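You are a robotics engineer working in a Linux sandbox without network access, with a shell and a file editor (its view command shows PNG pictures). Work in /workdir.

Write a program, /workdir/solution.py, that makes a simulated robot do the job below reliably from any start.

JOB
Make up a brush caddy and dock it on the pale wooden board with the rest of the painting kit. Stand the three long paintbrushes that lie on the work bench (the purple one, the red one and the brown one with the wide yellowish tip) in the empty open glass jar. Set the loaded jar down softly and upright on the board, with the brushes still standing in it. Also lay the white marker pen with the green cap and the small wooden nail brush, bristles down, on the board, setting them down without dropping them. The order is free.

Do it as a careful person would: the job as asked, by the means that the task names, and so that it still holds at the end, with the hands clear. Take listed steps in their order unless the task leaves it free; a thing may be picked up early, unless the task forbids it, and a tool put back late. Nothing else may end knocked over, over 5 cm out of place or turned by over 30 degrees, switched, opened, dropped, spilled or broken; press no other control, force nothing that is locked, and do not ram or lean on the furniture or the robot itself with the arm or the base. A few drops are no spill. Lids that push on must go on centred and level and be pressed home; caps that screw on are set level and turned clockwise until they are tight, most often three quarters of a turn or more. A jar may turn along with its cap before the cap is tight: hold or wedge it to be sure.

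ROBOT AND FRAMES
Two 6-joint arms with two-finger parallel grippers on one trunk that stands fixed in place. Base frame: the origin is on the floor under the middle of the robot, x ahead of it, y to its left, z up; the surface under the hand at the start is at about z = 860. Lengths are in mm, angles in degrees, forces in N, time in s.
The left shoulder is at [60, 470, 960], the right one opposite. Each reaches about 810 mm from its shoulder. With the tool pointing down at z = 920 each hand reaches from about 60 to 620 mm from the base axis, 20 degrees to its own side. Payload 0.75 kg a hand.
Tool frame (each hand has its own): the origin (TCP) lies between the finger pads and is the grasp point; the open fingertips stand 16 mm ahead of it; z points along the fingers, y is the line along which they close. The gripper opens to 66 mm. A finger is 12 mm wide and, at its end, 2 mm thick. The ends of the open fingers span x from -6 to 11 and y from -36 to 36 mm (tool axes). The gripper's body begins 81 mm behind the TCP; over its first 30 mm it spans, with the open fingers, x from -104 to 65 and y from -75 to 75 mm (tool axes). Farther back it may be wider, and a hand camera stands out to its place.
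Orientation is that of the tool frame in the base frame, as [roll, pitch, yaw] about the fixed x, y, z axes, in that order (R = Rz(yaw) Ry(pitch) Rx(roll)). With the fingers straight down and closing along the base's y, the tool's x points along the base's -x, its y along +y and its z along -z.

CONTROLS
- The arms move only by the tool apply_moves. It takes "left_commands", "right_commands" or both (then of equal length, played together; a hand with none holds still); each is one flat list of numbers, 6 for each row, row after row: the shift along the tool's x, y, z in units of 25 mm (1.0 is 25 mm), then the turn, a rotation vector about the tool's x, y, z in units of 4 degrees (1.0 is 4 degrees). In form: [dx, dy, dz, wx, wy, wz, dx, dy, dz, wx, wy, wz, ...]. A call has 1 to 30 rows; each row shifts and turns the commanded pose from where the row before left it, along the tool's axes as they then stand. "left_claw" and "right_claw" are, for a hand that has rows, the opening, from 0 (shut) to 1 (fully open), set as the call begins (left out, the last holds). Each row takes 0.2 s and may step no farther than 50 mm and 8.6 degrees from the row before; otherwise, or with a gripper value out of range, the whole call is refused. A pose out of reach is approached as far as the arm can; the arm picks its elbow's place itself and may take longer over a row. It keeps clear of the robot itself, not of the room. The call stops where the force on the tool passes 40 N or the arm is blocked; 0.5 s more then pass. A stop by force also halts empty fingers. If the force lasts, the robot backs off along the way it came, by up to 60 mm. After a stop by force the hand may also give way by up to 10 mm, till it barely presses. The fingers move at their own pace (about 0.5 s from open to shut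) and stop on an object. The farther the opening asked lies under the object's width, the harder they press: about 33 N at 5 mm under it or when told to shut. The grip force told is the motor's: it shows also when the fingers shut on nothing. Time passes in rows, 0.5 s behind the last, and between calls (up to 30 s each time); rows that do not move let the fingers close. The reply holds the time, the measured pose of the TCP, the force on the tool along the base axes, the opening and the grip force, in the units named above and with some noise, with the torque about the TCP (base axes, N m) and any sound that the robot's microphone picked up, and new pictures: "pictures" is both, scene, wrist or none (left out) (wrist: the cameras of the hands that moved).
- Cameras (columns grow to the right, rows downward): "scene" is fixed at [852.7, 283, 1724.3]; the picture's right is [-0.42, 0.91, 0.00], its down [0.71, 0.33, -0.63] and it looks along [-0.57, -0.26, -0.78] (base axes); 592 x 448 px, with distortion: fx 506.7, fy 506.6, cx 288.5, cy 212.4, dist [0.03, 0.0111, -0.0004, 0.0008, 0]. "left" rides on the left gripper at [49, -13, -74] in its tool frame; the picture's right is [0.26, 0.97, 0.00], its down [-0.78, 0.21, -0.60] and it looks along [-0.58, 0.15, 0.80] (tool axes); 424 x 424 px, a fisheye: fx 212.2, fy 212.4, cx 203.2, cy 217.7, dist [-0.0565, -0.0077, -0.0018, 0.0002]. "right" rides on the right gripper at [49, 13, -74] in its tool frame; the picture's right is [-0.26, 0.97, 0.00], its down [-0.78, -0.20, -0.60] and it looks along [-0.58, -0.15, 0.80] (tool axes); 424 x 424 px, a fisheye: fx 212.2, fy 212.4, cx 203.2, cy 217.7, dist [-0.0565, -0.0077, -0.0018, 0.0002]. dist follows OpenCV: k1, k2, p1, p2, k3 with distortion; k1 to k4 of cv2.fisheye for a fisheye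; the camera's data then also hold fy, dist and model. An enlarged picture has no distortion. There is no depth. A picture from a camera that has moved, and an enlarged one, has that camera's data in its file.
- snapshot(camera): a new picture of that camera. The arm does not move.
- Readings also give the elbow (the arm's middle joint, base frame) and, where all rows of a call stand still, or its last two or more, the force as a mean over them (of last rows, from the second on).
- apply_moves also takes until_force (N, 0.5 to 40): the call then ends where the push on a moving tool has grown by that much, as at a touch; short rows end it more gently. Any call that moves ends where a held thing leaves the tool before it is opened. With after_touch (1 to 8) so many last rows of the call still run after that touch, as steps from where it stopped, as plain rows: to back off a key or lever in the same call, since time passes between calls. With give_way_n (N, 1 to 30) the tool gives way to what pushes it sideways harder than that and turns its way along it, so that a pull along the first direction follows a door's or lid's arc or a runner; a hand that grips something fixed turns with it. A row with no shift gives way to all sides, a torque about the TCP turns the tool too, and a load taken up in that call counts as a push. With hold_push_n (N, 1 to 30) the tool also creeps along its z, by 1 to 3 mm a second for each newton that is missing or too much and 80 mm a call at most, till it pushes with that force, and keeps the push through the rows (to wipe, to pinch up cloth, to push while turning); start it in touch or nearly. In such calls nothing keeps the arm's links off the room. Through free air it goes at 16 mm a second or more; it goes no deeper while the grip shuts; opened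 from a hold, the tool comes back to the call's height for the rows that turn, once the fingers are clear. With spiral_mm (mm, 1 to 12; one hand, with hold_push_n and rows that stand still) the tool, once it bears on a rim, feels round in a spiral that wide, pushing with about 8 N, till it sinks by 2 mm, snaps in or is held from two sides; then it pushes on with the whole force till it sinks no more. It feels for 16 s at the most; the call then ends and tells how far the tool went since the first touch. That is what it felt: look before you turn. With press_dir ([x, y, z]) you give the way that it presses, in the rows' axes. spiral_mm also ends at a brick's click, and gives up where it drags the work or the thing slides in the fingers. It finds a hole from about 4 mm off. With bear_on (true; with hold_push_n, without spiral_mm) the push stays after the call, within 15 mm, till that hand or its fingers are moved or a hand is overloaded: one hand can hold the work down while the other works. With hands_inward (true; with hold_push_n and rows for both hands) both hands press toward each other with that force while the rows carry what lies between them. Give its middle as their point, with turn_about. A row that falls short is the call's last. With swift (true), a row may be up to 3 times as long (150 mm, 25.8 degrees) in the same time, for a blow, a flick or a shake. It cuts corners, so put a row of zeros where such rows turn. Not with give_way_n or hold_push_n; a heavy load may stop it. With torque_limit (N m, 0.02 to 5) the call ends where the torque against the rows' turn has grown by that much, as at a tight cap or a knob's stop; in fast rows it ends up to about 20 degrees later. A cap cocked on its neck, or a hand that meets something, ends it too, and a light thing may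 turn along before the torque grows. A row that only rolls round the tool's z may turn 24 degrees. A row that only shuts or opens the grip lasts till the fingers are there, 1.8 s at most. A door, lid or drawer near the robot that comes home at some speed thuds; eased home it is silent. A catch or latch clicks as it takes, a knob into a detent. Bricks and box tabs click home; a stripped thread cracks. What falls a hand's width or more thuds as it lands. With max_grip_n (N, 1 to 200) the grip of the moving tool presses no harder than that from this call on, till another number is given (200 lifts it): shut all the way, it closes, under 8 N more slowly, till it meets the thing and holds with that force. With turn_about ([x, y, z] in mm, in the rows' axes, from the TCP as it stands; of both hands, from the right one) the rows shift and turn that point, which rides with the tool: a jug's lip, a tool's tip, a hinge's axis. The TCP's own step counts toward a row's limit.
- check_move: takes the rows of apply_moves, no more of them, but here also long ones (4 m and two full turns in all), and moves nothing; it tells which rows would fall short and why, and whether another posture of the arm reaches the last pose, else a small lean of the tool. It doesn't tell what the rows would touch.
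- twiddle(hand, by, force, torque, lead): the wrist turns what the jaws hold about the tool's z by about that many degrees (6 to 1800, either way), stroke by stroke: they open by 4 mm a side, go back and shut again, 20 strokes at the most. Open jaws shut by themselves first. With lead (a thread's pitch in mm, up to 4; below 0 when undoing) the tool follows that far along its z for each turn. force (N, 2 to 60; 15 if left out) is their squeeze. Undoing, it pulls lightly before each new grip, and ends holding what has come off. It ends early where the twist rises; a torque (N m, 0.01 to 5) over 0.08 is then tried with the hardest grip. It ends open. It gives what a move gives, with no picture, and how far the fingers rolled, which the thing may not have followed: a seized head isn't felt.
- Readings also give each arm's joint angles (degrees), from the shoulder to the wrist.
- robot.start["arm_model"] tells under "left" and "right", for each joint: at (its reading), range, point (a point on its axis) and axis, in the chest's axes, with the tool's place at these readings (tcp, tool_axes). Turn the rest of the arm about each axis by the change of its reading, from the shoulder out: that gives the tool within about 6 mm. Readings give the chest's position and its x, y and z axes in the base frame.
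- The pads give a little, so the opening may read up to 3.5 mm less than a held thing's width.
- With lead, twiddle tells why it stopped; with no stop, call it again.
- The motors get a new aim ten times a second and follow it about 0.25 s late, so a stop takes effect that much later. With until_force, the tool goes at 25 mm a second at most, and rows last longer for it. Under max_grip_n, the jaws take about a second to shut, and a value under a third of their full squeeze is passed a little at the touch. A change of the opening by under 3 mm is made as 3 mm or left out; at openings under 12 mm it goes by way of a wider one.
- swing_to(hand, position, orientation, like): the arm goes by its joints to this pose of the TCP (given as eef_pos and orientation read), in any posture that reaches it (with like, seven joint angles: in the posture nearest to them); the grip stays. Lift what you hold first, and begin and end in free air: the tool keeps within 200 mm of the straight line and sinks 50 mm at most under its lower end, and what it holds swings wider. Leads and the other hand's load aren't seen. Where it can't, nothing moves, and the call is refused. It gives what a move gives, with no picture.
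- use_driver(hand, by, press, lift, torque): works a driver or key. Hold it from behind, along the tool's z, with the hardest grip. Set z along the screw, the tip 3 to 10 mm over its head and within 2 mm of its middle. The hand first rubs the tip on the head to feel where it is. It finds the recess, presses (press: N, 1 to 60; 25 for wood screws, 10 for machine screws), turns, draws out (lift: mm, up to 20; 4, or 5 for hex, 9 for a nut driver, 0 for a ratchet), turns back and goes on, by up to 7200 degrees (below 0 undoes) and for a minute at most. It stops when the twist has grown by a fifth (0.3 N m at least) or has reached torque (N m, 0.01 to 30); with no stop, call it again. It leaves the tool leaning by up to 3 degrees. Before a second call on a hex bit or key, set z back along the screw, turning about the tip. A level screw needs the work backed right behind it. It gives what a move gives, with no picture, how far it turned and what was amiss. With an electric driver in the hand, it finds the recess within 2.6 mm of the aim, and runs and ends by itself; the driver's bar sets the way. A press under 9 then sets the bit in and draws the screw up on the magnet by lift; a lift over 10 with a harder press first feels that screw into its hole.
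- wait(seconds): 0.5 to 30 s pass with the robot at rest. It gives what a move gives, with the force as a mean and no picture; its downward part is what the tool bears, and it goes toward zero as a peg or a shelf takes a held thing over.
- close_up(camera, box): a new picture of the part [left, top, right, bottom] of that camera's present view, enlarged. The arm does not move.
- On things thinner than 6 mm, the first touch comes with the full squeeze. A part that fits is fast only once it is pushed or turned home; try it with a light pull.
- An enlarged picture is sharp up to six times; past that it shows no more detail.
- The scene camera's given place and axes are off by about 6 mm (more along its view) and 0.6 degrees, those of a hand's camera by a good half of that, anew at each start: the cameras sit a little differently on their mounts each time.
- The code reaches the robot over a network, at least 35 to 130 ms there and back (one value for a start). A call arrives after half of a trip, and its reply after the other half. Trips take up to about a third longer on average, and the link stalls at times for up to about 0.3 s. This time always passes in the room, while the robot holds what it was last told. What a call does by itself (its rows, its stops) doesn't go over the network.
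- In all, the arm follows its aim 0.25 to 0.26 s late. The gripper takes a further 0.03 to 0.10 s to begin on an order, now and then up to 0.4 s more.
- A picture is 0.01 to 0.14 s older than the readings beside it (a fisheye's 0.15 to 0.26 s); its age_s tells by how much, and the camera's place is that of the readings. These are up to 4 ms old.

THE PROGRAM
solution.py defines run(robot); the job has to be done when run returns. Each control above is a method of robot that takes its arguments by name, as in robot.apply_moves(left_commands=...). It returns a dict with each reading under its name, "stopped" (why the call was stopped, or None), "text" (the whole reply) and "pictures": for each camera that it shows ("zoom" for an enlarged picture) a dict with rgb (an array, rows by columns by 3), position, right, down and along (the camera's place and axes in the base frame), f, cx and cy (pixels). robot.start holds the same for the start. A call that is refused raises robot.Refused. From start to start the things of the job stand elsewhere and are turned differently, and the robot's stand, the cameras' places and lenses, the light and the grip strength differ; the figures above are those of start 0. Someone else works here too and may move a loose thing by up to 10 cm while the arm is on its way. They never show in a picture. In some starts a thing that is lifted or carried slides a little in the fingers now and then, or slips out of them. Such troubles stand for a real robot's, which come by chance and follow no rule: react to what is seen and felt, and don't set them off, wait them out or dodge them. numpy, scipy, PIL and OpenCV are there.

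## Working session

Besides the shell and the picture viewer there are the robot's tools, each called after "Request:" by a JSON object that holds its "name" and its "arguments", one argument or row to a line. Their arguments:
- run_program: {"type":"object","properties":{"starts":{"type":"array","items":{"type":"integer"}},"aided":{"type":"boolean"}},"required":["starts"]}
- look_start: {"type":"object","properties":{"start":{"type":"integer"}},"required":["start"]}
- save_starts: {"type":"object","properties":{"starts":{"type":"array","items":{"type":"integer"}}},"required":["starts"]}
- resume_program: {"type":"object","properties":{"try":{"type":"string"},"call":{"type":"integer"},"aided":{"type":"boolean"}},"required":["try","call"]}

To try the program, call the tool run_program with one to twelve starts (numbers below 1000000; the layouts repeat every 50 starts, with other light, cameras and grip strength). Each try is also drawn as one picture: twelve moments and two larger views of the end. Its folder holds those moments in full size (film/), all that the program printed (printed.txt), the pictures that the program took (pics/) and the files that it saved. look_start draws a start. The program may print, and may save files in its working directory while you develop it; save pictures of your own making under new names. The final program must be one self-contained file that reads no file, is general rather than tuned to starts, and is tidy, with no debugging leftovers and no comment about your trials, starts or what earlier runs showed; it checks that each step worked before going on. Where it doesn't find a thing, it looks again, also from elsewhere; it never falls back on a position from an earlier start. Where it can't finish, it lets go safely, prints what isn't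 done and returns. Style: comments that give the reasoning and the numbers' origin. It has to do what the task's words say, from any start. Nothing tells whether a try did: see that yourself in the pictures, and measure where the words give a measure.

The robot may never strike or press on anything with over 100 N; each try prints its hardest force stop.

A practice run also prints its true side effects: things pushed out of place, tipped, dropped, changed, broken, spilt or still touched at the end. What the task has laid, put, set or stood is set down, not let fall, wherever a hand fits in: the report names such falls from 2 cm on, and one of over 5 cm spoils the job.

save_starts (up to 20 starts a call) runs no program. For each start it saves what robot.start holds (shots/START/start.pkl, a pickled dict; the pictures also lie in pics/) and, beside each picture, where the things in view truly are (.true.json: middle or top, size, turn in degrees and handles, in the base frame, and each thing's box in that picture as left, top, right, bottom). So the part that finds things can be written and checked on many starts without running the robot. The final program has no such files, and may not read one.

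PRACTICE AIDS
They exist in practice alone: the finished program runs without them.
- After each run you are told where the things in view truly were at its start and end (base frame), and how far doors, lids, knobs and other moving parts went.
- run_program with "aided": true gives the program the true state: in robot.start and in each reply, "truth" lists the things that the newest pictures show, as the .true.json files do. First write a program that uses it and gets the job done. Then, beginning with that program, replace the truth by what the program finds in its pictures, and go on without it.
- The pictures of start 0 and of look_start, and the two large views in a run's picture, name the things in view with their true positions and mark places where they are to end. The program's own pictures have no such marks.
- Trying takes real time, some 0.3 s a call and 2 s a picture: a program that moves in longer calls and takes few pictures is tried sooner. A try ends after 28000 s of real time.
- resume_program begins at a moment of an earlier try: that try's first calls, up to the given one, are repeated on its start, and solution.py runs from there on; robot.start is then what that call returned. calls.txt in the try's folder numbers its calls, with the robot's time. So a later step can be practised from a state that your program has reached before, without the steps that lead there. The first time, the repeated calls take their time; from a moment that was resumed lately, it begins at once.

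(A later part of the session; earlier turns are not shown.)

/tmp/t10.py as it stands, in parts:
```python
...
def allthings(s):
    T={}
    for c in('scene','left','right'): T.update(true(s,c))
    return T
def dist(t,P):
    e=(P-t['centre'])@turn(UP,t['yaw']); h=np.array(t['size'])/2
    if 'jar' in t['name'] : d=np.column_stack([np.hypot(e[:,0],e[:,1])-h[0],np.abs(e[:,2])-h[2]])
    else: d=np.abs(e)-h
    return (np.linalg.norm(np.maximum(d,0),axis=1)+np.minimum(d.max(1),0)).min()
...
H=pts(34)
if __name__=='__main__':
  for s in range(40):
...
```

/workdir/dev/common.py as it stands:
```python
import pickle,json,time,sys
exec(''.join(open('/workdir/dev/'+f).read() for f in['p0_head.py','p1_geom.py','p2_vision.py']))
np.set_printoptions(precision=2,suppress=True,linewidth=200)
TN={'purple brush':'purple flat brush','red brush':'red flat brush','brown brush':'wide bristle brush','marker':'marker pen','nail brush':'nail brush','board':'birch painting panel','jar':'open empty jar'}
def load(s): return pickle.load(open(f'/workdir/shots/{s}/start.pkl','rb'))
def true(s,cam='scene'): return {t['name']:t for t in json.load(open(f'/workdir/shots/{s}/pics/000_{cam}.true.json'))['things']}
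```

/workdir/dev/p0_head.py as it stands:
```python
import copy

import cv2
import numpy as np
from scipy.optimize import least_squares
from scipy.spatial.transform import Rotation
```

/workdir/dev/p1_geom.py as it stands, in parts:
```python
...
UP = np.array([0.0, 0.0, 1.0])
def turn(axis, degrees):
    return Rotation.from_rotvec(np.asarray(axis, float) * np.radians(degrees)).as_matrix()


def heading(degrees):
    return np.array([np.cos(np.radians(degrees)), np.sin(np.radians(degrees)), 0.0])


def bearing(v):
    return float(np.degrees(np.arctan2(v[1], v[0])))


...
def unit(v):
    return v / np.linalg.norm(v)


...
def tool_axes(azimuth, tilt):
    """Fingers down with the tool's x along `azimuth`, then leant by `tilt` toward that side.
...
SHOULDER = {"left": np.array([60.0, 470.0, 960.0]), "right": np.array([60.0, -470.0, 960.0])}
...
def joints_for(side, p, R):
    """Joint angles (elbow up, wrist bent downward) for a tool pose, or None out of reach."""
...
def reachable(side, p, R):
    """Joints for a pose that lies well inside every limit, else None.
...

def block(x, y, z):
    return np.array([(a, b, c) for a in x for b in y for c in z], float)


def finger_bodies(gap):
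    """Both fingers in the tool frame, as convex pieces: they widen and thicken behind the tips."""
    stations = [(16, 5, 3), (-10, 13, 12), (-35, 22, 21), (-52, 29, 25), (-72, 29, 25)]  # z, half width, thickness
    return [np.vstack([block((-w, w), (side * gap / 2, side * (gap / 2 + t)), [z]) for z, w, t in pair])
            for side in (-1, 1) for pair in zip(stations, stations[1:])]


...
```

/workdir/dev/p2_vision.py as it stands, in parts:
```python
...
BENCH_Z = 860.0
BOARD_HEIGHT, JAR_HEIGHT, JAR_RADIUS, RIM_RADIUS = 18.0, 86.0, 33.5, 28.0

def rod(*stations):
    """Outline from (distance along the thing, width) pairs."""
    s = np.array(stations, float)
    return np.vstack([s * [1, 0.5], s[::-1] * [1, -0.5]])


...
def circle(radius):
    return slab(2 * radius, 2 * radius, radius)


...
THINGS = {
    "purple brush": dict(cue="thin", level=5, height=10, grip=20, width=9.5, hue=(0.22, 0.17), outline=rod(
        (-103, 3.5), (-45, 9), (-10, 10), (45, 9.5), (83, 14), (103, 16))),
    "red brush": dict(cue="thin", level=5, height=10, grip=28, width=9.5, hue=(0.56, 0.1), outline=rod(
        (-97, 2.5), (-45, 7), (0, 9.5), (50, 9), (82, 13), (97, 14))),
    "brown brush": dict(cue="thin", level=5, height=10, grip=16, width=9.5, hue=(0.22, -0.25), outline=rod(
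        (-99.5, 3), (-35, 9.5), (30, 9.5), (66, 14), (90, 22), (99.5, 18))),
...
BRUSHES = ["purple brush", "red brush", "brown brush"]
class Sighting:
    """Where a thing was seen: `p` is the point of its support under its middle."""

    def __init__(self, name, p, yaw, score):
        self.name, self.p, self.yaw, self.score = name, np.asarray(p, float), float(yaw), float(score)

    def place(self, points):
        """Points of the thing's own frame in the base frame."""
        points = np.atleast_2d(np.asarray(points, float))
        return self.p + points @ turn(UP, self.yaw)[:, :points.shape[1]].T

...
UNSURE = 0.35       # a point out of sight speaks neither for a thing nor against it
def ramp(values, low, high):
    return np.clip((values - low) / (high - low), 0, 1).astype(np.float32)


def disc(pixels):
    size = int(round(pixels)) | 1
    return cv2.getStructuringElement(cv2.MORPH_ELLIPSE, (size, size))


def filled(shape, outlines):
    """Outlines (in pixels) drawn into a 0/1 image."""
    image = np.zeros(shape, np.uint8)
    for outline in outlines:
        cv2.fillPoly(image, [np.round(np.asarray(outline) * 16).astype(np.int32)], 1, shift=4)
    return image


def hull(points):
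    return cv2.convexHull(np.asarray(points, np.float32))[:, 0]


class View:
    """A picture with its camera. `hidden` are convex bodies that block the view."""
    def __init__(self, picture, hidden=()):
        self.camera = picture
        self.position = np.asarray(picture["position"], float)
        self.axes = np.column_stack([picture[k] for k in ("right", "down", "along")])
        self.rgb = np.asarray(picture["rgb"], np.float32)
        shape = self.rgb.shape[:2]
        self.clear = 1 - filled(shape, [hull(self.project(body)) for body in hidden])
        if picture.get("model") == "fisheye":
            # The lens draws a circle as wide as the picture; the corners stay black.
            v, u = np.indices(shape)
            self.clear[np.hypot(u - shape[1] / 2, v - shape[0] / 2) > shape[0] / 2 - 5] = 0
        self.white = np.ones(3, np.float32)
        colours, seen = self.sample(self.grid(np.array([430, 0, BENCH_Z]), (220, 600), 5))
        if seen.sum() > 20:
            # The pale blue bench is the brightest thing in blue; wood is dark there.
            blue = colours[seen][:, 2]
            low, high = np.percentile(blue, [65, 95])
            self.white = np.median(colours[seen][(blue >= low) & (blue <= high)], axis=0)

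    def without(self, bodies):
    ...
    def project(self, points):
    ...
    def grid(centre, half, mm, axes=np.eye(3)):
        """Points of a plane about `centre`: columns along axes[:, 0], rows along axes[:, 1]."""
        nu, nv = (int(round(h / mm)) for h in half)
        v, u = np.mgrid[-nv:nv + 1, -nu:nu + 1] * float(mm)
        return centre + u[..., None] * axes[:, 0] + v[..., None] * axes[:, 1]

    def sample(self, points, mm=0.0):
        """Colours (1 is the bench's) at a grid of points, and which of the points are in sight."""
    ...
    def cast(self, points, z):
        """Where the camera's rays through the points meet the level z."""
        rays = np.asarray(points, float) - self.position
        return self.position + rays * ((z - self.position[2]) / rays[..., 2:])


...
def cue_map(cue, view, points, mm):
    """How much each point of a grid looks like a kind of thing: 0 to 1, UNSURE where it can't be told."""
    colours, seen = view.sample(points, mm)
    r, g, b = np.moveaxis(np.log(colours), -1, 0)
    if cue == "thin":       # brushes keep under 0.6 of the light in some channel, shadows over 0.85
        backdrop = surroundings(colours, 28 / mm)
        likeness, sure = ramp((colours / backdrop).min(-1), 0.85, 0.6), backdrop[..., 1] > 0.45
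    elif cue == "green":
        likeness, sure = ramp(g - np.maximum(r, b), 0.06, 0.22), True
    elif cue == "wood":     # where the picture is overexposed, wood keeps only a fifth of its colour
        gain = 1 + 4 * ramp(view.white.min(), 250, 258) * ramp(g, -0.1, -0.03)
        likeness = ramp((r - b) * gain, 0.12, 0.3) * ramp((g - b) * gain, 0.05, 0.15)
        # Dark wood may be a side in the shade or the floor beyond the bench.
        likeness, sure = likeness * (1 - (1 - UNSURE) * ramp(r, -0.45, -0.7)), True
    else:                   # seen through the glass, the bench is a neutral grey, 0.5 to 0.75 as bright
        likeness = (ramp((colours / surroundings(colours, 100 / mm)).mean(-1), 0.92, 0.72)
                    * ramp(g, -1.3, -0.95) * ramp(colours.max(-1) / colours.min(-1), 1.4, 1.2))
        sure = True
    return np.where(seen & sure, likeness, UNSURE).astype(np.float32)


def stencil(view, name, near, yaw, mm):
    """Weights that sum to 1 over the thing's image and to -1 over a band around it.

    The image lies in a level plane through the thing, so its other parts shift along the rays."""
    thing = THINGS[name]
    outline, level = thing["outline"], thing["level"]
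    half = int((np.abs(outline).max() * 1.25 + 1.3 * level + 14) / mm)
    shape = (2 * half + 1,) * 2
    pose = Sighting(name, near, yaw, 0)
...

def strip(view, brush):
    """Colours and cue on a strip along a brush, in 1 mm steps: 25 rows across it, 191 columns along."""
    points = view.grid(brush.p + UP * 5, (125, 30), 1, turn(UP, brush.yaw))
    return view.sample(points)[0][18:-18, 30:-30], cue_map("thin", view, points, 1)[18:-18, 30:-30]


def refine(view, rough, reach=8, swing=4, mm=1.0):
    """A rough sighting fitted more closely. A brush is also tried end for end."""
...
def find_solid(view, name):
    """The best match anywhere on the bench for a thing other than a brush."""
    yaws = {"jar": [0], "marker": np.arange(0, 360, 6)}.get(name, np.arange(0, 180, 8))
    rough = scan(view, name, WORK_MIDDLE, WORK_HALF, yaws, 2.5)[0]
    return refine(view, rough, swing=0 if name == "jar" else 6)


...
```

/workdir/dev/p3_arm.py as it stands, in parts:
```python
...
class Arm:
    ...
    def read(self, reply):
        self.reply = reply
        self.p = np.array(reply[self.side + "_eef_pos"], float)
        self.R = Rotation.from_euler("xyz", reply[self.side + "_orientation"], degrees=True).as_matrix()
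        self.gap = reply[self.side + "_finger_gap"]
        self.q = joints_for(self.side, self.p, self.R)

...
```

```bash
cd /workdir && cat > /tmp/t11.py <<'E'
exec(open('/tmp/t10.py').read().replace("__name__=='__main__'","0"))
for s,n in [(8,'brown brush'),(13,'purple brush'),(17,'brown brush'),(20,'purple brush'),(26,'brown brush'),(33,'purple brush'),(2,'brown brush'),(25,'purple brush')]:
    T=allthings(s); t=T[TN[n]]; print(s,n,t['centre'],t['yaw'],'jar',T[TN['jar']]['centre'])
    g=np.array(t['centre'])+heading(t['yaw'])*THINGS[n]['grip']; sd='left' if n[0]=='p' else 'right'
    for tilt in(20,10,0,-10):
        o=''
        for roll in(-20,-10,0,10,20):
            R=turn(heading(t['yaw']),roll)@tool_axes(t['yaw']+180,tilt); p=g-R[:,2]*12
            d,who=min((dist(u,p+H@R.T),m) for m,u in T.items() if m!=TN[n] and 'size' in u)
            qs=[joints_for(sd,p+UP*h,R) for h in(0,30,60)]
            o+=' |%3d '%min(d,99)+','.join('--' if q is None else '%2d'%q[2] for q in qs)+(' q5 %4d'%qs[0][5] if qs[0] is not None else '        ')
        print('   ',tilt,o)
J=np.array([allthings(s)[TN['jar']]['centre'] for s in range(40)]); print(J[:,:2].tolist())
E
python /tmp/t11.py; python - <<'E'
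import pickle
d=pickle.load(open('/workdir/shots/0/start.pkl','rb')); print(d['arm_model']['left'])
E
```

```text
8 brown brush [501.0, -113.0, 865.0] 85.0 jar [526.0, 65.0, 903.0]
    20  | -9 30,22,-- q5  -32 |-10 --,--,--         |-13 --,--,--         |-12 --,--,--         |-12 --,--,--        
    10  |  4 51,48,43 q5  -30 |  3 36,29,12 q5  -38 |  2 --,--,--         |  3 --,--,--         |  2 --,--,--        
    0  | 27 65,62,58 q5  -32 | 24 53,50,45 q5  -40 | 22 37,31,17 q5  -44 | 22 --,--,--         | 23 --,--,--        
    -10  | 38 75,73,70 q5  -38 | 42 65,62,59 q5  -45 | 46 53,50,45 q5  -49 | 47 36,30,17 q5  -49 | 48 --,--,--        
13 purple brush [590.0, 203.0, 865.0] 5.0 jar [552.0, 59.0, 903.0]
    20  | 95 --,--,--         | 80 --,--,--         | 67 --,--,--         | 58 --,--,--         | 52 --,--,--        
    10  | 87 --,--,--         | 70 --,--,--         | 56 --,--,--         | 46 --,--,--         | 39 --,--,--        
    0  | 78 40,35,27 q5  -21 | 61 21,--,-- q5  -28 | 46 --,--,--         | 34 --,--,--         | 22 --,--,--        
    -10  | 70 59,56,52 q5  -22 | 53 50,46,40 q5  -29 | 38 37,31,18 q5  -33 | 23 --,--,--         |  9 --,--,--        
17 brown brush [507.0, -86.0, 865.0] -95.0 jar [565.0, 146.0, 903.0]
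    20  | 73 36,31,21 q5  127 | 70 53,49,45 q5  123 | 64 65,62,58 q5  122 | 56 75,73,69 q5  123 | 47 84,82,79 q5  129
    10  | 72 --,--,--         | 69 37,30,18 q5  129 | 63 54,50,45 q5  130 | 54 66,63,59 q5  133 | 44 75,73,70 q5  140
    0  | 72 --,--,--         | 68 --,--,--         | 61 37,31,19 q5  134 | 52 54,50,45 q5  139 | 40 65,62,59 q5  146
    -10  | 71 --,--,--         | 66 --,--,--         | 60 --,--,--         | 51 37,30,18 q5  140 | 35 52,49,44 q5  148
20 purple brush [481.0, 146.0, 865.0] -83.0 jar [548.0, -59.0, 903.0]
    20  |  5 --,--,--         |  7 --,--,--         | 11 --,--,--         | 16 39,34,26 q5   34 | 11 52,49,45 q5   26
    10  | 23 --,--,--         | 21 --,--,--         | 19 42,37,29 q5   41 | 15 56,52,48 q5   35 | 10 66,63,59 q5   26
    0  | 22 --,--,--         | 21 43,38,30 q5   46 | 18 57,53,49 q5   43 | 14 68,65,61 q5   38 |  9 77,74,71 q5   29
    -10  | 22 43,38,32 q5   50 | 20 57,54,49 q5   51 | 17 68,65,61 q5   49 | 13 78,75,72 q5   44 |  8 86,83,81 q5   35
26 brown brush [482.0, -119.0, 865.0] 90.0 jar [462.0, 48.0, 903.0]
    20  |-20 49,46,41 q5  -31 |-21 33,26,-- q5  -40 |-21 --,--,--         |-19 --,--,--         |-14 --,--,--        
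    10  | -8 63,60,56 q5  -32 | -9 51,47,42 q5  -40 | -6 33,25,-- q5  -46 | -4 --,--,--         |  0 --,--,--        
    0  | 11 74,71,68 q5  -35 | 12 63,60,56 q5  -44 | 15 50,46,40 q5  -48 | 15 29,18,-- q5  -50 |  0 --,--,--        
    -10  | 31 82,80,77 q5  -43 | 37 73,70,67 q5  -50 | 33 61,58,54 q5  -54 | 15 47,43,37 q5  -54 |  0 23,--,-- q5  -51
33 purple brush [475.0, 176.0, 865.0] 4.0 jar [490.0, 59.0, 903.0]
    20  | 52 58,55,51 q5  -19 | 33 48,45,39 q5  -28 | 14 35,29,14 q5  -34 |  1 --,--,--         | -7 --,--,--        
    10  | 50 71,68,65 q5  -19 | 31 63,60,56 q5  -28 | 11 53,49,44 q5  -35 | -4 40,35,27 q5  -39 |-16 --,--,--        
    0  | 48 82,79,76 q5  -21 | 29 74,72,68 q5  -31 |  9 66,63,59 q5  -37 | -4 56,53,48 q5  -41 |-17 44,39,33 q5  -43
    -10  | 40 91,89,86 q5  -25 | 28 84,82,79 q5  -36 |  9 77,74,71 q5  -43 | -3 68,65,62 q5  -47 |-17 59,56,51 q5  -48
2 brown brush [446.0, -183.0, 865.0] 90.0 jar [430.0, -33.0, 903.0]
    20  |-29 79,77,74 q5  -25 |-29 71,69,65 q5  -35 |-29 61,58,54 q5  -43 |-26 49,45,40 q5  -50 |-22 31,24,-- q5  -54
    10  |-14 88,86,83 q5  -28 |-10 80,77,74 q5  -39 | -6 70,67,64 q5  -46 | -6 59,56,51 q5  -51 |-12 45,41,35 q5  -54
    0  |  5 95,93,90 q5  -34 |  8 87,85,82 q5  -45 | 14 78,75,72 q5  -51 |  1 68,65,61 q5  -55 |-14 56,53,48 q5  -57
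    -10  | 28 102,100,97 q5  -45 | 29 94,92,89 q5  -55 | 19 85,83,80 q5  -59 |  1 76,73,70 q5  -61 |-13 65,63,59 q5  -61
25 purple brush [490.0, 220.0, 865.0] -90.0 jar [574.0, 124.0, 903.0]
    20  |-11 --,--,--         |-11 40,36,28 q5   56 | -7 56,53,48 q5   49 |  1 68,65,62 q5   41 | 14 77,75,72 q5   31
    10  | -1 31,24,-- q5   59 |  2 51,47,42 q5   57 |  5 65,62,58 q5   52 | 14 76,73,70 q5   45 | 16 85,83,80 q5   35
    0  |  0 45,40,34 q5   61 | 12 60,57,52 q5   60 | 19 72,69,66 q5   57 | 23 83,80,77 q5   52 | 17 92,90,87 q5   43
    -10  |  9 55,51,47 q5   64 | 22 68,65,61 q5   65 | 28 79,76,73 q5   65 | 23 89,86,83 q5   62 | 17 98,96,93 q5   56
[[501.0, 111.0], [540.0, -60.0], [430.0, -33.0], [506.0, 41.0], [496.0, 39.0], [493.0, -35.0], [447.0, 108.0], [514.0, -2.0], [526.0, 65.0], [504.0, 48.0], [498.0, -40.0], [538.0, -27.0], [502.0, 77.0], [552.0, 59.0], [531.0, 97.0], [542.0, -42.0], [474.0, 17.0], [565.0, 146.0], [526.0, 18.0], [452.0, -59.0], [548.0, -59.0], [467.0, -24.0], [442.0, -33.0], [417.0, -44.0], [428.0, -32.0], [574.0, 124.0], [462.0, 48.0], [547.0, 68.0], [485.0, 3.0], [504.0, 9.0], [414.0, 36.0], [504.0, -5.0], [453.0, 13.0], [490.0, 59.0], [447.0, 91.0], [478.0, 48.0], [524.0, 123.0], [504.0, -49.0], [404.0, -5.0], [539.0, 127.0]]
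{'at': [37.3, -5.49, 0.0, 82.3, -0.05, 103.75, 37.24], 'range': [[-175.0, 175.0], [-104.0, 70.0], [0.0, 0.0], [2.0, 178.0], [-175.0, 175.0], [-105.0, 126.0], [-175.0, 175.0]], 'point': [[60.0, 470.0, -48.0], [60.0, 470.0, 0.0], [60.0, 470.0, 0.0], [84.3, 451.5, 304.3], [239.2, 333.5, 350.0], [316.7, 274.5, 372.8], [315.9, 275.2, 268.0]], 'axis': [[0.0, 0.0, -1.0], [0.606, 0.7955, 0.0], [0.0, 0.0, 0.0], [0.606, 0.7955, 0.0], [-0.7745, 0.59, -0.2282], [0.6058, 0.7956, 0.0008], [0.0073, -0.0065, 1.0]], 'slides': [False, False, False, False, False, False, False], 'tcp': [315.3, 275.8, 173.0], 'tool_axes': [[-1.0, 0.0001, 0.0065], [0.0001, 1.0, 0.0065], [-0.0065, 0.0065, -1.0]]}
```

```bash
cd /workdir && cat > /tmp/t12.py <<'E'
exec(open('/workdir/dev/common.py').read())
def holding(tip,lean,az,tilt,L=122):
    R=tool_axes(az+180,-(90-tilt-lean)); ax=UP*np.cos(np.radians(lean))+heading(az)*np.sin(np.radians(lean))
    return tip+ax*L-R[:,2]*12,R
for j in [(330,0),(400,-60),(400,50),(400,150),(400,250),(500,-160),(500,-60),(500,50),(575,146),(575,-60),(660,50)]:
    jar=np.array([*j,860.]); b=bearing(jar-SHOULDER['left']); print(j,'bearing',round(b))
    for tilt in(20,10,0,-10,-20):
        ok=[]
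        for az in range(-100,60,10):
            P=[holding(jar+UP*125,5,az,tilt),holding(jar+UP*96,5,az,tilt),holding(jar+UP*56,12,az,tilt),holding(jar-heading(az)*17,20,az,tilt)]
            P.append((P[-1][0]-P[-1][1][:,2]*70,P[-1][1]))
            Q=[reachable('left',*p) for p in P]
            if all(q is not None for q in Q) and np.ptp([q[3] for q in Q])<100: ok.append('%d(%d,%d)'%(az,min(q[4] for q in Q),np.ptp([q[3] for q in Q])))
        print('    ',tilt,*ok)
E
python /tmp/t12.py
```

```text
(330, 0) bearing -60
     20 -100(47,16) -90(37,19) -80(27,23) -70(15,28) -50(16,28) -40(27,23) -30(37,19) -20(47,16) -10(57,15) 0(68,14) 10(78,14) 20(88,16)
     10 -100(46,16) -90(35,18) -80(23,23) -40(24,23) -30(35,18) -20(46,16) -10(57,15) 0(68,14) 10(79,15) 20(89,16)
     0 -100(50,14) -90(40,14) -80(30,14) -70(22,12) -50(22,12) -40(30,14) -30(40,14) -20(50,14) -10(61,14) 0(71,15) 10(81,15) 20(92,17)
     -10 -100(57,13) -90(49,12) -80(42,9) -70(37,5) -50(37,5) -40(42,9) -30(49,12) -20(58,13) -10(66,14) 0(75,15) 10(85,16) 20(95,17)
     -20 -100(67,13) -90(61,11) -80(56,8) -70(53,4) -50(53,4) -40(56,8) -30(61,11) -20(67,13) -10(74,15) 0(81,16) 10(90,17) 20(99,18)
(400, -60) bearing -57
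     20 -100(56,15) -90(46,17) -80(33,19) -70(22,20) -60(14,7) -50(17,16) -40(27,20) -30(39,18) -20(51,16) -10(62,15)
     10 -100(52,15) -90(40,17) -80(28,22) -70(16,36) -40(22,28) -30(33,19) -20(45,16) -10(57,14) 0(70,14)
     0 -100(52,14) -90(40,14) -80(29,16) -70(18,18) -40(23,17) -30(34,15) -20(45,14) -10(57,14) 0(69,14)
     -10 -100(55,13) -90(46,11) -80(37,10) -70(30,7) -50(27,4) -40(33,8) -30(41,11) -20(50,12) -10(60,13) 0(71,14) 10(82,15)
     -20 -100(62,13) -90(54,10) -80(48,8) -70(43,4) -50(42,2) -40(45,6) -30(51,9) -20(58,12) -10(66,13) 0(75,15) 10(84,15)
(400, 50) bearing -51
     20 -100(56,15) -90(46,16) -80(36,19) -70(26,23) -60(14,28) -40(17,28) -30(28,22) -20(38,18) -10(48,16) 0(58,15) 10(68,14) 20(79,15) 30(89,17)
     10 -100(56,15) -90(45,16) -80(34,18) -70(22,24) -30(25,22) -20(36,17) -10(47,15) 0(58,15) 10(69,14) 20(80,15) 30(90,16)
     0 -100(59,14) -90(49,14) -80(39,14) -70(29,14) -60(21,11) -40(23,13) -30(31,14) -20(41,14) -10(51,14) 0(61,14) 10(72,15) 20(82,15) 30(93,17)
     -10 -100(65,14) -90(57,13) -80(49,11) -70(42,9) -60(37,5) -40(38,6) -30(43,10) -20(50,12) -10(58,13) 0(67,14) 10(76,15) 20(86,16) 30(96,17)
     -20 -100(73,15) -90(66,13) -80(60,11) -70(56,8) -60(53,4) -40(53,4) -30(57,8) -20(61,11) -10(68,13) 0(75,15) 10(82,16) 20(91,17) 30(99,18)
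(400, 150) bearing -43
     20 -100(62,15) -90(52,15) -80(42,17) -70(32,20) -60(22,26) -30(18,29) -20(28,22) -10(39,18) 0(49,16) 10(58,15) 20(68,14) 30(77,14) 40(85,16) 50(94,17)
     10 -100(64,15) -90(54,15) -80(44,16) -70(33,18) -60(21,25) -30(17,30) -20(29,20) -10(40,17) 0(50,15) 10(61,15) 20(70,14) 30(80,15) 40(89,16) 50(98,18)
     0 -100(69,15) -90(59,15) -80(50,14) -70(40,15) -60(32,15) -50(23,10) -40(21,6) -30(29,14) -20(37,15) -10(47,14) 0(56,14) 10(65,15) 20(75,15) 30(84,16) 40(93,17) 50(102,18)
     -10 -100(75,16) -90(67,15) -80(59,14) -70(52,12) -60(46,10) -50(42,4) -30(45,8) -20(50,12) -10(57,13) 0(64,15) 10(72,15) 20(80,16) 30(89,17) 40(97,18) 50(106,19)
     -20 -100(83,17) -90(76,16) -80(71,14) -70(66,12) -60(62,8) -30(62,7) -20(65,11) -10(69,14) 0(74,15) 10(80,17) 20(87,18) 30(95,19) 40(102,20) 50(110,20)
(400, 250) bearing -33
     20 -100(70,14) -90(62,14) -80(53,15) -70(43,16) -60(33,19) -50(22,24) -20(18,27) -10(28,21) 0(39,17) 10(49,16) 20(58,15) 30(67,14) 40(75,14) 50(83,15)
     10 -100(74,14) -90(65,14) -80(56,15) -70(46,16) -60(35,18) -50(24,24) -20(19,30) -10(30,20) 0(42,16) 10(52,15) 20(62,15) 30(70,14) 40(79,15) 50(87,16)
     0 -100(79,16) -90(71,15) -80(62,15) -70(53,15) -60(44,16) -50(35,18) -40(23,18) -20(32,20) -10(40,16) 0(50,15) 10(59,15) 20(67,15) 30(76,15) 40(84,16) 50(92,17)
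     -10 -100(85,17) -90(78,16) -80(71,16) -70(64,16) -60(57,15) -50(51,13) -40(42,8) -20(47,12) -10(54,14) 0(61,15) 10(68,16) 20(75,16) 30(82,17) 40(90,18) 50(97,19)
     -20 -100(92,20) -90(86,19) -80(81,18) -70(76,17) -60(71,15) -50(66,12) -20(64,10) -10(70,14) 0(74,16) 10(78,17) 20(84,18) 30(90,19) 40(96,20) 50(103,21)
(500, -160) bearing -55
     20
     10
     0
     -10 -70(19,39) -40(19,39)
     -20 -70(22,19) -60(16,10) -50(16,10) -40(22,19)
(500, -60) bearing -50
     20 -80(47,17) -70(35,17) -60(25,13) -50(21,0) -40(26,13) -30(35,17) -20(48,17)
     10 -90(54,17) -80(40,20) -70(27,26) -40(14,37) -30(27,26) -20(41,20) -10(55,16)
     0 -90(49,16) -80(37,19) -70(24,25) -30(25,25) -20(37,19) -10(50,16)
     -10 -100(62,14) -90(50,14) -80(39,14) -70(29,14) -60(21,11) -40(21,11) -30(29,14) -20(40,14) -10(51,14) 0(63,14)
     -20 -100(64,13) -90(55,12) -80(46,11) -70(39,8) -60(34,5) -40(34,5) -30(39,9) -20(47,11) -10(55,12) 0(65,13)
(500, 50) bearing -44
     20 -100(69,14) -90(58,15) -80(47,16) -70(37,18) -60(25,21) -50(14,17) -30(22,22) -20(34,19) -10(45,17) 0(55,15) 10(66,14) 20(78,14)
     10 -100(67,14) -90(55,15) -80(43,16) -70(32,19) -60(20,27) -30(17,32) -20(28,20) -10(40,16) 0(52,15) 10(63,14) 20(76,14)
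     0 -100(67,14) -90(56,14) -80(45,14) -70(33,14) -60(23,15) -50(14,11) -30(20,15) -20(30,14) -10(42,14) 0(53,14) 10(64,14) 20(76,14)
     -10 -100(70,14) -90(60,13) -80(50,12) -70(41,10) -60(34,8) -50(29,3) -30(32,7) -20(39,10) -10(48,12) 0(57,13) 10(67,14) 20(78,15) 30(89,15)
     -20 -100(75,15) -90(67,14) -80(59,12) -70(52,9) -60(47,6) -50(45,2) -30(46,5) -20(51,8) -10(57,11) 0(64,13) 10(73,15) 20(82,16) 30(91,16)
(575, 146) bearing -32
     20 -90(71,14) -80(60,15) -70(49,16) -60(39,18) -50(27,21) -40(16,19) -20(20,22) -10(32,20) 0(43,17) 10(54,15) 20(65,14) 30(76,14)
     10 -100(81,14) -90(68,14) -80(57,14) -70(45,15) -60(33,18) -50(22,25) -20(15,36) -10(27,21) 0(38,17) 10(50,15) 20(62,14) 30(74,14)
     0 -100(81,15) -90(69,14) -80(57,14) -70(46,14) -60(35,14) -50(24,15) -40(15,12) -20(19,14) -10(29,15) 0(40,14) 10(51,14) 20(62,14) 30(74,14)
     -10 -100(82,15) -90(72,15) -80(62,14) -70(52,12) -60(43,11) -50(35,8) -40(30,4) -20(32,6) -10(38,9) 0(47,12) 10(56,13) 20(66,14) 30(76,15) 40(87,15)
     -20 -100(85,16) -90(76,15) -80(68,14) -70(60,12) -60(53,9) -50(48,6) -40(45,3) -20(46,4) -10(50,8) 0(56,11) 10(63,13) 20(71,14) 30(80,16) 40(90,16)
(575, -60) bearing -46
     20
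     10 -60(24,24) -50(14,13) -40(15,17) -30(26,24)
     0 -70(32,26) -60(19,41) -30(21,37) -20(34,25)
     -10 -80(44,19) -70(31,21) -60(19,26) -30(21,25) -20(33,21)
     -20 -80(45,15) -70(35,14) -60(28,11) -50(23,4) -40(23,5) -30(29,12) -20(37,14)
(660, 50) bearing -35
     20
     10 -50(24,25) -20(24,25)
     0 -60(33,25) -50(20,38) -20(20,38) -10(33,25)
     -10 -70(44,18) -60(32,20) -50(20,23) -20(20,23) -10(32,20) 0(44,18)
     -20 -70(46,15) -60(37,14) -50(29,11) -40(25,4) -30(25,4) -20(29,11) -10(37,14) 0(46,15)
```

```bash
cd /workdir && cat > /tmp/t13.py <<'E'
exec(open('/workdir/dev/common.py').read())
L=pickle.load(open('/workdir/runs/007_start3/log.pkl','rb'))
ov=View(L[23][1]['pictures']['scene'])
for i in (24,28,37,100,121):
    z=View(L[i][1]['pictures']['zoom']); P=z.grid(np.array([470,60,860.]),(60,60),3)
    a,s=z.sample(P); b,s2=ov.sample(P); print(i,z.rgb.shape,z.camera['f'],z.white,ov.white,np.median((a*z.white/(b*ov.white))[s&s2],0))
z=View(L[24][1]['pictures']['zoom'])
j=refine(z,find_solid(ov,'jar'),12,0); print(j.p,j.score)
ims=[]
for h in (86,0):
    P=z.grid(j.p+UP*h,(75,60),0.2); c,s=z.sample(P); im=np.clip(c[:,:,::-1]*240,0,255).astype(np.uint8).copy()
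    for r in((23,28,33.5) if h else (30,33.5)): cv2.circle(im,(375,300),int(r*5),(0,0,255),1)
    ims.append(im)
cv2.imwrite('/workdir/view/a.png',np.hstack(ims))
E
python /tmp/t13.py
```

```text
24 (450, 592, 3) 2318.5 [245.92 258.19 258.75] [241.66 255.49 258.31] [1.03 1.02 1.02]
28 (450, 592, 3) 2318.5 [243.75 258.   258.68] [241.66 255.49 258.31] [1.05 1.05 1.04]
37 (450, 592, 3) 2028.6 [239.88 255.4  258.36] [241.66 255.49 258.31] [1.06 1.05 1.05]
100 (450, 592, 3) 2318.5 [240.36 256.16 258.5 ] [241.66 255.49 258.31] [1.05 1.04 1.04]
121 (450, 592, 3) 1803.3 [221.   230.77 235.53] [241.66 255.49 258.31] [nan nan nan]
[518.   40.5 860. ] 0.568763792514801
numpy/_core/fromnumeric.py:3860: RuntimeWarning: Mean of empty slice.
  return _methods._mean(a, axis=axis, dtype=dtype,
numpy/_core/_methods.py:136: RuntimeWarning: invalid value encountered in divide
  ret = um.true_divide(
```

View /workdir/view/a.png

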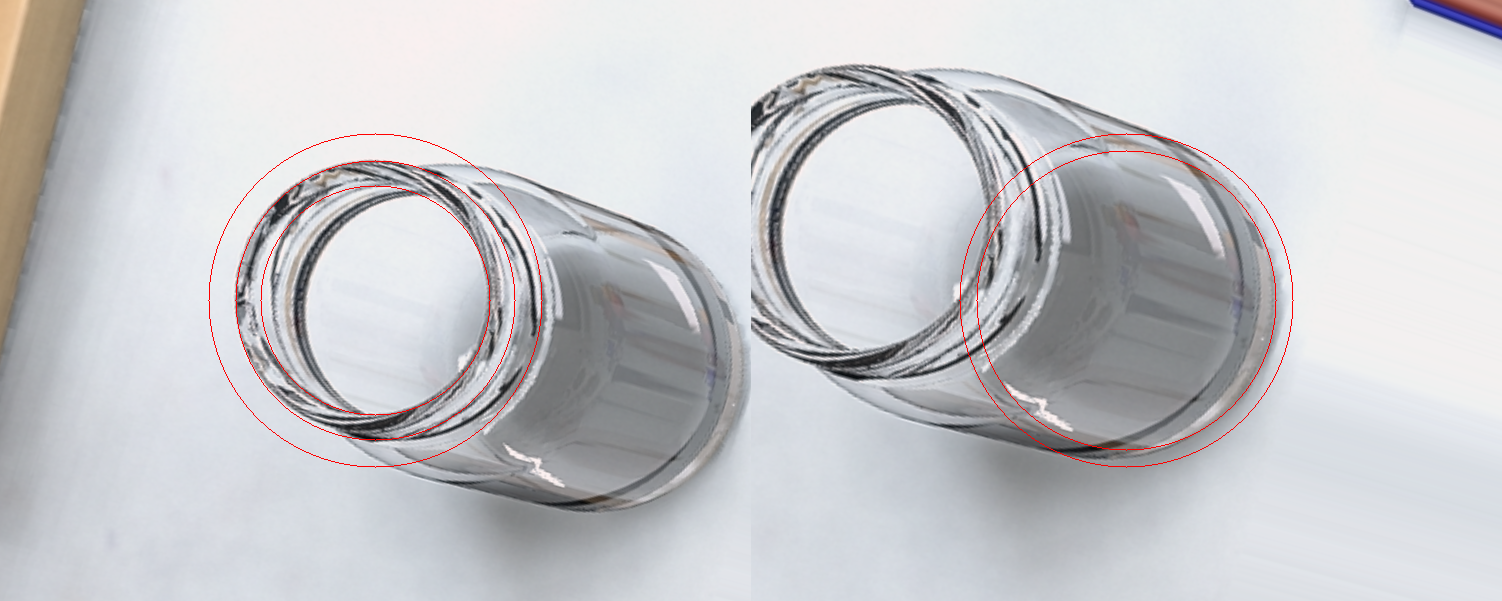

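```bash
cd /workdir && python - <<'E'
s=open('dev/p2_vision.py').read()
s=s.replace('''            # The pale blue bench is the brightest thing in blue; wood is dark there.
            blue = colours[seen][:, 2]
            low, high = np.percentile(blue, [65, 95])
            self.white = np.median(colours[seen][(blue >= low) & (blue <= high)], axis=0)
''','''            # The pale blue bench is the brightest thing in blue; wood has two thirds of that.
            blue = colours[..., 2]
            self.white = np.median(colours[seen & (blue > 0.85 * np.percentile(blue[seen], 97))], axis=0)
''')
a=s.index('def stencil'); b=s.index('def strip')
s=s[:a]+'''def change_map(view, before, points):
    """How much a grid of points differs from an earlier view, the hand's soft shadows aside."""
    (now, seen), (then, seen_then) = view.sample(points), before.sample(points)
    change = cv2.GaussianBlur(np.log((now + 0.05) / (then + 0.05)), (0, 0), 1)
    # A shadow dims all colours alike, by a fifth at most.
    likeness = np.maximum(ramp(np.abs(change).max(-1), 0.18, 0.4), ramp(np.ptp(change, axis=-1), 0.1, 0.25))
    # The dark hand and handles don't show against what was dark before.
    likeness = np.where(then[..., 1] < 0.45, np.maximum(likeness, UNSURE), likeness)
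    return np.where(seen & seen_then, likeness, UNSURE).astype(np.float32)


class Sheet:
    """A level sheet through `centre`, on which bodies are drawn as the camera sees them."""

    def __init__(self, view, centre, size, mm):
        self.view, self.centre, self.mm, self.half = view, centre, mm, int(size / mm)

    def draw(self, *bodies, convex=True):
        outlines = [(self.view.cast(b, self.centre[2]) - self.centre)[:, :2] / self.mm + self.half for b in bodies]
        return filled((2 * self.half + 1,) * 2, map(hull, outlines) if convex else outlines)

    def stencil(self, parts, body, beyond=None):
        """Weights that sum to 1 over the parts and to -1 over a 7 mm band round them, off the body."""
        band = cv2.dilate(np.max(parts, axis=0), disc(17 / self.mm)) & ~body
        gaps = [band] if beyond is None else [band, beyond]
        weights = sum(sign * m / max(m.sum(), 1) / len(masks)
                      for sign, masks in ((1.0, parts), (-1.0, gaps)) for m in masks)
        dv, du = np.abs(np.argwhere(weights) - self.half).max(0)
        return weights[self.half - dv:self.half + dv + 1, self.half - du:self.half + du + 1].astype(np.float32)

    def scores(self, stencils, reach, cue_of):
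        """The best score, and the stencil that gave it, for each shift within `reach` (x, y in mm)."""
        reach = np.round(np.broadcast_to(reach, 2) / self.mm).astype(int)
        half = reach + np.max([s.shape[::-1] for s in stencils], axis=0) // 2
        cue = cue_of(View.grid(self.centre, half * self.mm, self.mm))
        scores = []
        for weights in stencils:
            v, u = (np.array(cue.shape) - weights.shape) // 2 - reach[::-1]
            scores.append(cv2.matchTemplate(cue[v:cue.shape[0] - v, u:cue.shape[1] - u], weights, cv2.TM_CCORR))
        return np.max(scores, axis=0), np.argmax(scores, axis=0)

    def peak(self, scores):
        """The index of the best score and the shift that it stands for."""
        v, u = np.unravel_index(scores.argmax(), scores.shape)
        return (v, u), np.array([u - scores.shape[1] // 2, v - scores.shape[0] // 2, 0]) * self.mm


def jar_bodies(foot):
    """The jar's neck and its belly."""
    def rings(*layers):
        return np.vstack([Sighting("jar", foot + UP * z).place(circle(radius)) for radius, z in layers])

    return rings((RIM_RADIUS, JAR_HEIGHT - 1), (RIM_RADIUS, 66)), rings((RIM_RADIUS, 70), (32.5, 58), (32.5, 6), (30, 0))


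def stencil_of(sheet, thing):
    """The stencil of a thing of the job at a supposed place."""
    outline, level = THINGS[thing.name]["outline"], THINGS[thing.name]["level"]

    def layer(height, shape=outline):
        return thing.place(shape) + UP * height

    def piece(first, last):
        return sheet.draw(layer(level), convex=False) & sheet.draw(layer(level, rod((first, 30), (last, 30))))

    if thing.name in BRUSHES:   # weighted by length, not by area, or the slender end would hardly count
        body = cv2.dilate(sheet.draw(layer(1), layer(5), layer(9), convex=False), disc(3 / sheet.mm))
        return sheet.stencil([piece(u, u + 35) for u in range(-105, 105, 35)], body)
    if thing.name == "marker":  # its green cap and its green plug
        parts = [piece(22, 68), piece(-68, -57)]
        return sheet.stencil(parts, parts[0] | parts[1])
    if thing.name == "jar":     # greyest at its foot
        body = sheet.draw(*jar_bodies(thing.p))
        return sheet.stencil([sheet.draw(layer(3, circle(30))), body], body)
    # The nail brush's wood ends 16 mm above the bench, where its bristles begin.
    body = sheet.draw(np.vstack([layer(level), layer(16 if thing.name == "nail brush" else 0)]))
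    return sheet.stencil([body & ~cv2.erode(body, disc(24 / sheet.mm))], body)


def scan(view, name, near, reach, yaws, mm, count=1):
    """The best matches of a thing within `reach` (x, y in mm) of `near`, at the given yaws."""
    kind = THINGS[name]
    sheet = Sheet(view, near + UP * kind["level"], 1.25 * kind["outline"].max() + 1.5 * kind["level"] + 15, mm)
    stencils = [stencil_of(sheet, Sighting(name, near, yaw)) for yaw in yaws]
    scores, which = sheet.scores(stencils, reach, lambda points: cue_map(kind["cue"], view, points, mm))
    found = []
    for _ in range(count):
        at, shift = sheet.peak(scores)
        found.append(Sighting(name, near + shift, yaws[which[at]], scores[at]))
        # Rule out this match, and the same streak matched farther along itself.
        gone = (found[-1].place(rod((-150, 22), (150, 22))) - near)[:, :2] / mm + np.array(scores.shape[::-1]) // 2
        scores[filled(scores.shape, [gone]) > 0] = -1
    return found


def fit_rim(view, jar, reach):
    """The jar fitted in a close-up, by the fine lines of its rim and outline."""
    sheet = Sheet(view, jar.p + UP * (JAR_HEIGHT - 1), 150, 0.7)
    body = sheet.draw(*jar_bodies(jar.p))
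    outer, inner = (sheet.draw(jar.place(circle(r)) + UP * (JAR_HEIGHT - 1)) for r in (RIM_RADIUS, MOUTH_RADIUS))
    stencil = sheet.stencil([outer & ~inner, body & ~cv2.erode(body, disc(6 / sheet.mm))], body)
    scores, _ = sheet.scores([stencil], reach, lambda points: cue_map("lines", view, points, sheet.mm))
    at, shift = sheet.peak(scores)
    return Sighting("jar", jar.p + shift, 0, scores[at])


def fit_tip(view, before, tip, axis, reach):
    """How far a hanging brush's tip appears from `tip`, at that height, and the score of the match."""
    sheet = Sheet(view, tip, 130, 0.7)
    stencils = []
    for swing in range(-15, 16, 5):
        along = turn(unit(view.position - tip), swing) @ axis
        axes = np.array([along, unit(np.cross(along, view.position - tip))])
        point, shaft, body, beyond = (sheet.draw(tip + rod(*stations) @ axes) for stations in (
            [(1, 1.5), (20, 2)], [(20, 2), (60, 4)], [(-2, 6), (60, 13), (85, 14)], [(-22, 3), (-3, 3)]))
        stencils.append(sheet.stencil([point, shaft], body, beyond))
    scores, _ = sheet.scores(stencils, reach, lambda points: change_map(view, before, points))
    at, shift = sheet.peak(scores)
    return shift, scores[at]


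def fit_fingers(view, before, p, R, gap, reach):
    """How far the open fingers appear from where they are read, at their height, and the score."""
    sheet = Sheet(view, p + R[:, 2] * FINGER_TIP, 200, 0.7)
    pieces = [sheet.draw(p + body @ R.T) for body in finger_bodies(gap)]
    ends = [pieces[k] for k in (0, 1, len(pieces) // 2, len(pieces) // 2 + 1)]
    stencil = sheet.stencil(ends, np.max(pieces, axis=0))
    scores, _ = sheet.scores([stencil], reach, lambda points: change_map(view, before, points))
    at, shift = sheet.peak(scores)
    return shift, scores[at]


'''+s[b:]
s=s.replace('''    else:                   # seen through the glass''','''    elif cue == "lines":    # the edges of glass refract into lines a millimetre wide
        grey = np.clip(128 + 70 * g, 0, 255).astype(np.uint8)
        fine = np.abs(grey / 70 - cv2.medianBlur(grey, int(4 / mm) | 1) / 70)
        likeness, sure = ramp(cv2.GaussianBlur(fine, (0, 0), 0.8 / mm), 0.02, 0.1), True
    else:                   # seen through the glass''')
s=s.replace("def __init__(self, name, p, yaw, score):","def __init__(self, name, p, yaw=0.0, score=0.0):")
s=s.replace("BOARD_HEIGHT, JAR_HEIGHT, JAR_RADIUS, RIM_RADIUS = 18.0, 86.0, 33.5, 28.0","BOARD_HEIGHT, JAR_HEIGHT = 18.0, 86.0\nJAR_RADIUS, RIM_RADIUS, MOUTH_RADIUS = 33.5, 28.0, 23.0")
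open('dev/p2_vision.py','w').write(s)
g=open('dev/p1_geom.py').read()
g=g.replace('''    stations = [(16, 5, 3), (-10, 13, 12), (-35, 22, 21), (-52, 29, 25), (-72, 29, 25)]  # z, half width, thickness
''','''    # Along the tool's z: the place, half the width and the thickness.
    stations = [(FINGER_TIP, 3, 2), (4, 7, 6.5), (-10, 12, 12), (-35, 21, 20), (-52, 28, 24), (-72, 28, 24)]
''').replace("def block(x, y, z):","FINGER_TIP = 16.0       # ahead of the TCP\n\n\ndef block(x, y, z):")
open('dev/p1_geom.py','w').write(g)
E
cat > /tmp/t14.py <<'E'
exec(open('/workdir/dev/common.py').read())
def pose(r,s): return np.array(r[s+'_eef_pos']),Rotation.from_euler('xyz',r[s+'_orientation'],degrees=True).as_matrix(),r[s+'_finger_gap']
L=pickle.load(open('/workdir/runs/007_start3/log.pkl','rb'))
V=lambda i:View(L[i][1]['pictures']['zoom'])
ims=[]
def img(v): ims.append(v.rgb[:,:,::-1].astype(np.uint8).copy()); return ims[-1]
def poly(im,v,P,c=(0,0,255)): cv2.polylines(im,[(v.project(P)*16).astype(np.int32)],True,c,1,cv2.LINE_AA,4)
for i,ref,s,n in[(28,24,'left','purple brush'),(52,49,'left','red brush'),(79,74,'right','brown brush')]:
    v=V(i); p,R,g=pose(L[i-1][1],s); ax=R@np.array([-np.cos(np.radians(20)),0,-np.sin(np.radians(20))]); tip=p+R[:,2]*12-ax*122
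    t0=time.time(); sh,sc=fit_tip(v,V(ref),tip,ax,40); j=fit_rim(v,Sighting('jar',[510,45,860]),25); print(i,tip,sh,sc,j.p,j.score,time.time()-t0)
    im=img(v); poly(im,v,j.place(circle(28))+UP*85); poly(im,v,np.array([tip+sh,tip+sh+ax*60]),(0,255,0))
for i in (100,103,109,111):
    k=i
    while 'left_eef_pos' not in L[k][1]: k-=1
    v=V(i); p,R,g=pose(L[k][1],'left'); t0=time.time(); sh,sc=fit_fingers(v,V(92),p,R,g,35); j=fit_rim(v,Sighting('jar',[510,45,860]),25); print(i,p,sh,sc,j.p,j.score,time.time()-t0)
    im=img(v); poly(im,v,j.place(circle(28))+UP*85)
    for b in finger_bodies(g): cv2.polylines(im,[hull(v.project(p+sh+b@R.T)).astype(np.int32)],True,(0,255,0))
v=V(121); j=fit_rim(v,Sighting('jar',[325,-20,878]),25); print(j.p,j.score); poly(img(v),v,j.place(circle(28))+UP*85)
c=cue_map('lines',v,v.grid(j.p+UP*85,(103.25,78.5),.7),.7); ims.append(cv2.resize(np.dstack([c*255]*3).astype(np.uint8),(592,450)))
cv2.imwrite('/workdir/view/a.png',np.vstack([np.hstack(ims[i:i+3]) for i in range(0,9,3)]))
E
python /tmp/t14.py
```

```text
28 [506.22  42.42 972.39] [12.6 -0.7  0. ] 0.97135895 [517.   40.1 860. ] 0.715919554233551 0.1174323558807373
52 [506.55  40.74 972.7 ] [16.1  1.4  0. ] 0.9889859 [517.7  40.1 860. ] 0.7062638998031616 0.10236263275146484
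79 [505.22  39.41 964.09] [-7.7  8.4  0. ] 0.9928702 [517.   40.1 860. ] 0.7084382176399231 0.09197783470153809
100 [455.6  61.8 996.8] [12.6  1.4  0. ] 0.68776304 [517.7  40.1 860. ] 0.6880241632461548 0.08200311660766602
103 [471.8  54.4 972.5] [11.9  1.4  0. ] 0.85112965 [517.7  40.1 860. ] 0.681699812412262 0.077423095703125
109 [484.8  49.8 955.6] [11.9  1.4  0. ] 0.8577746 [517.7  40.1 860. ] 0.6700772643089294 0.07886195182800293
111 [502.   41.7 943.5] [11.9  1.4  0. ] 0.7666964 [517.7  40.1 860. ] 0.6348919868469238 0.0786128044128418
[335.5 -20.  878. ] 0.7609935998916626
```

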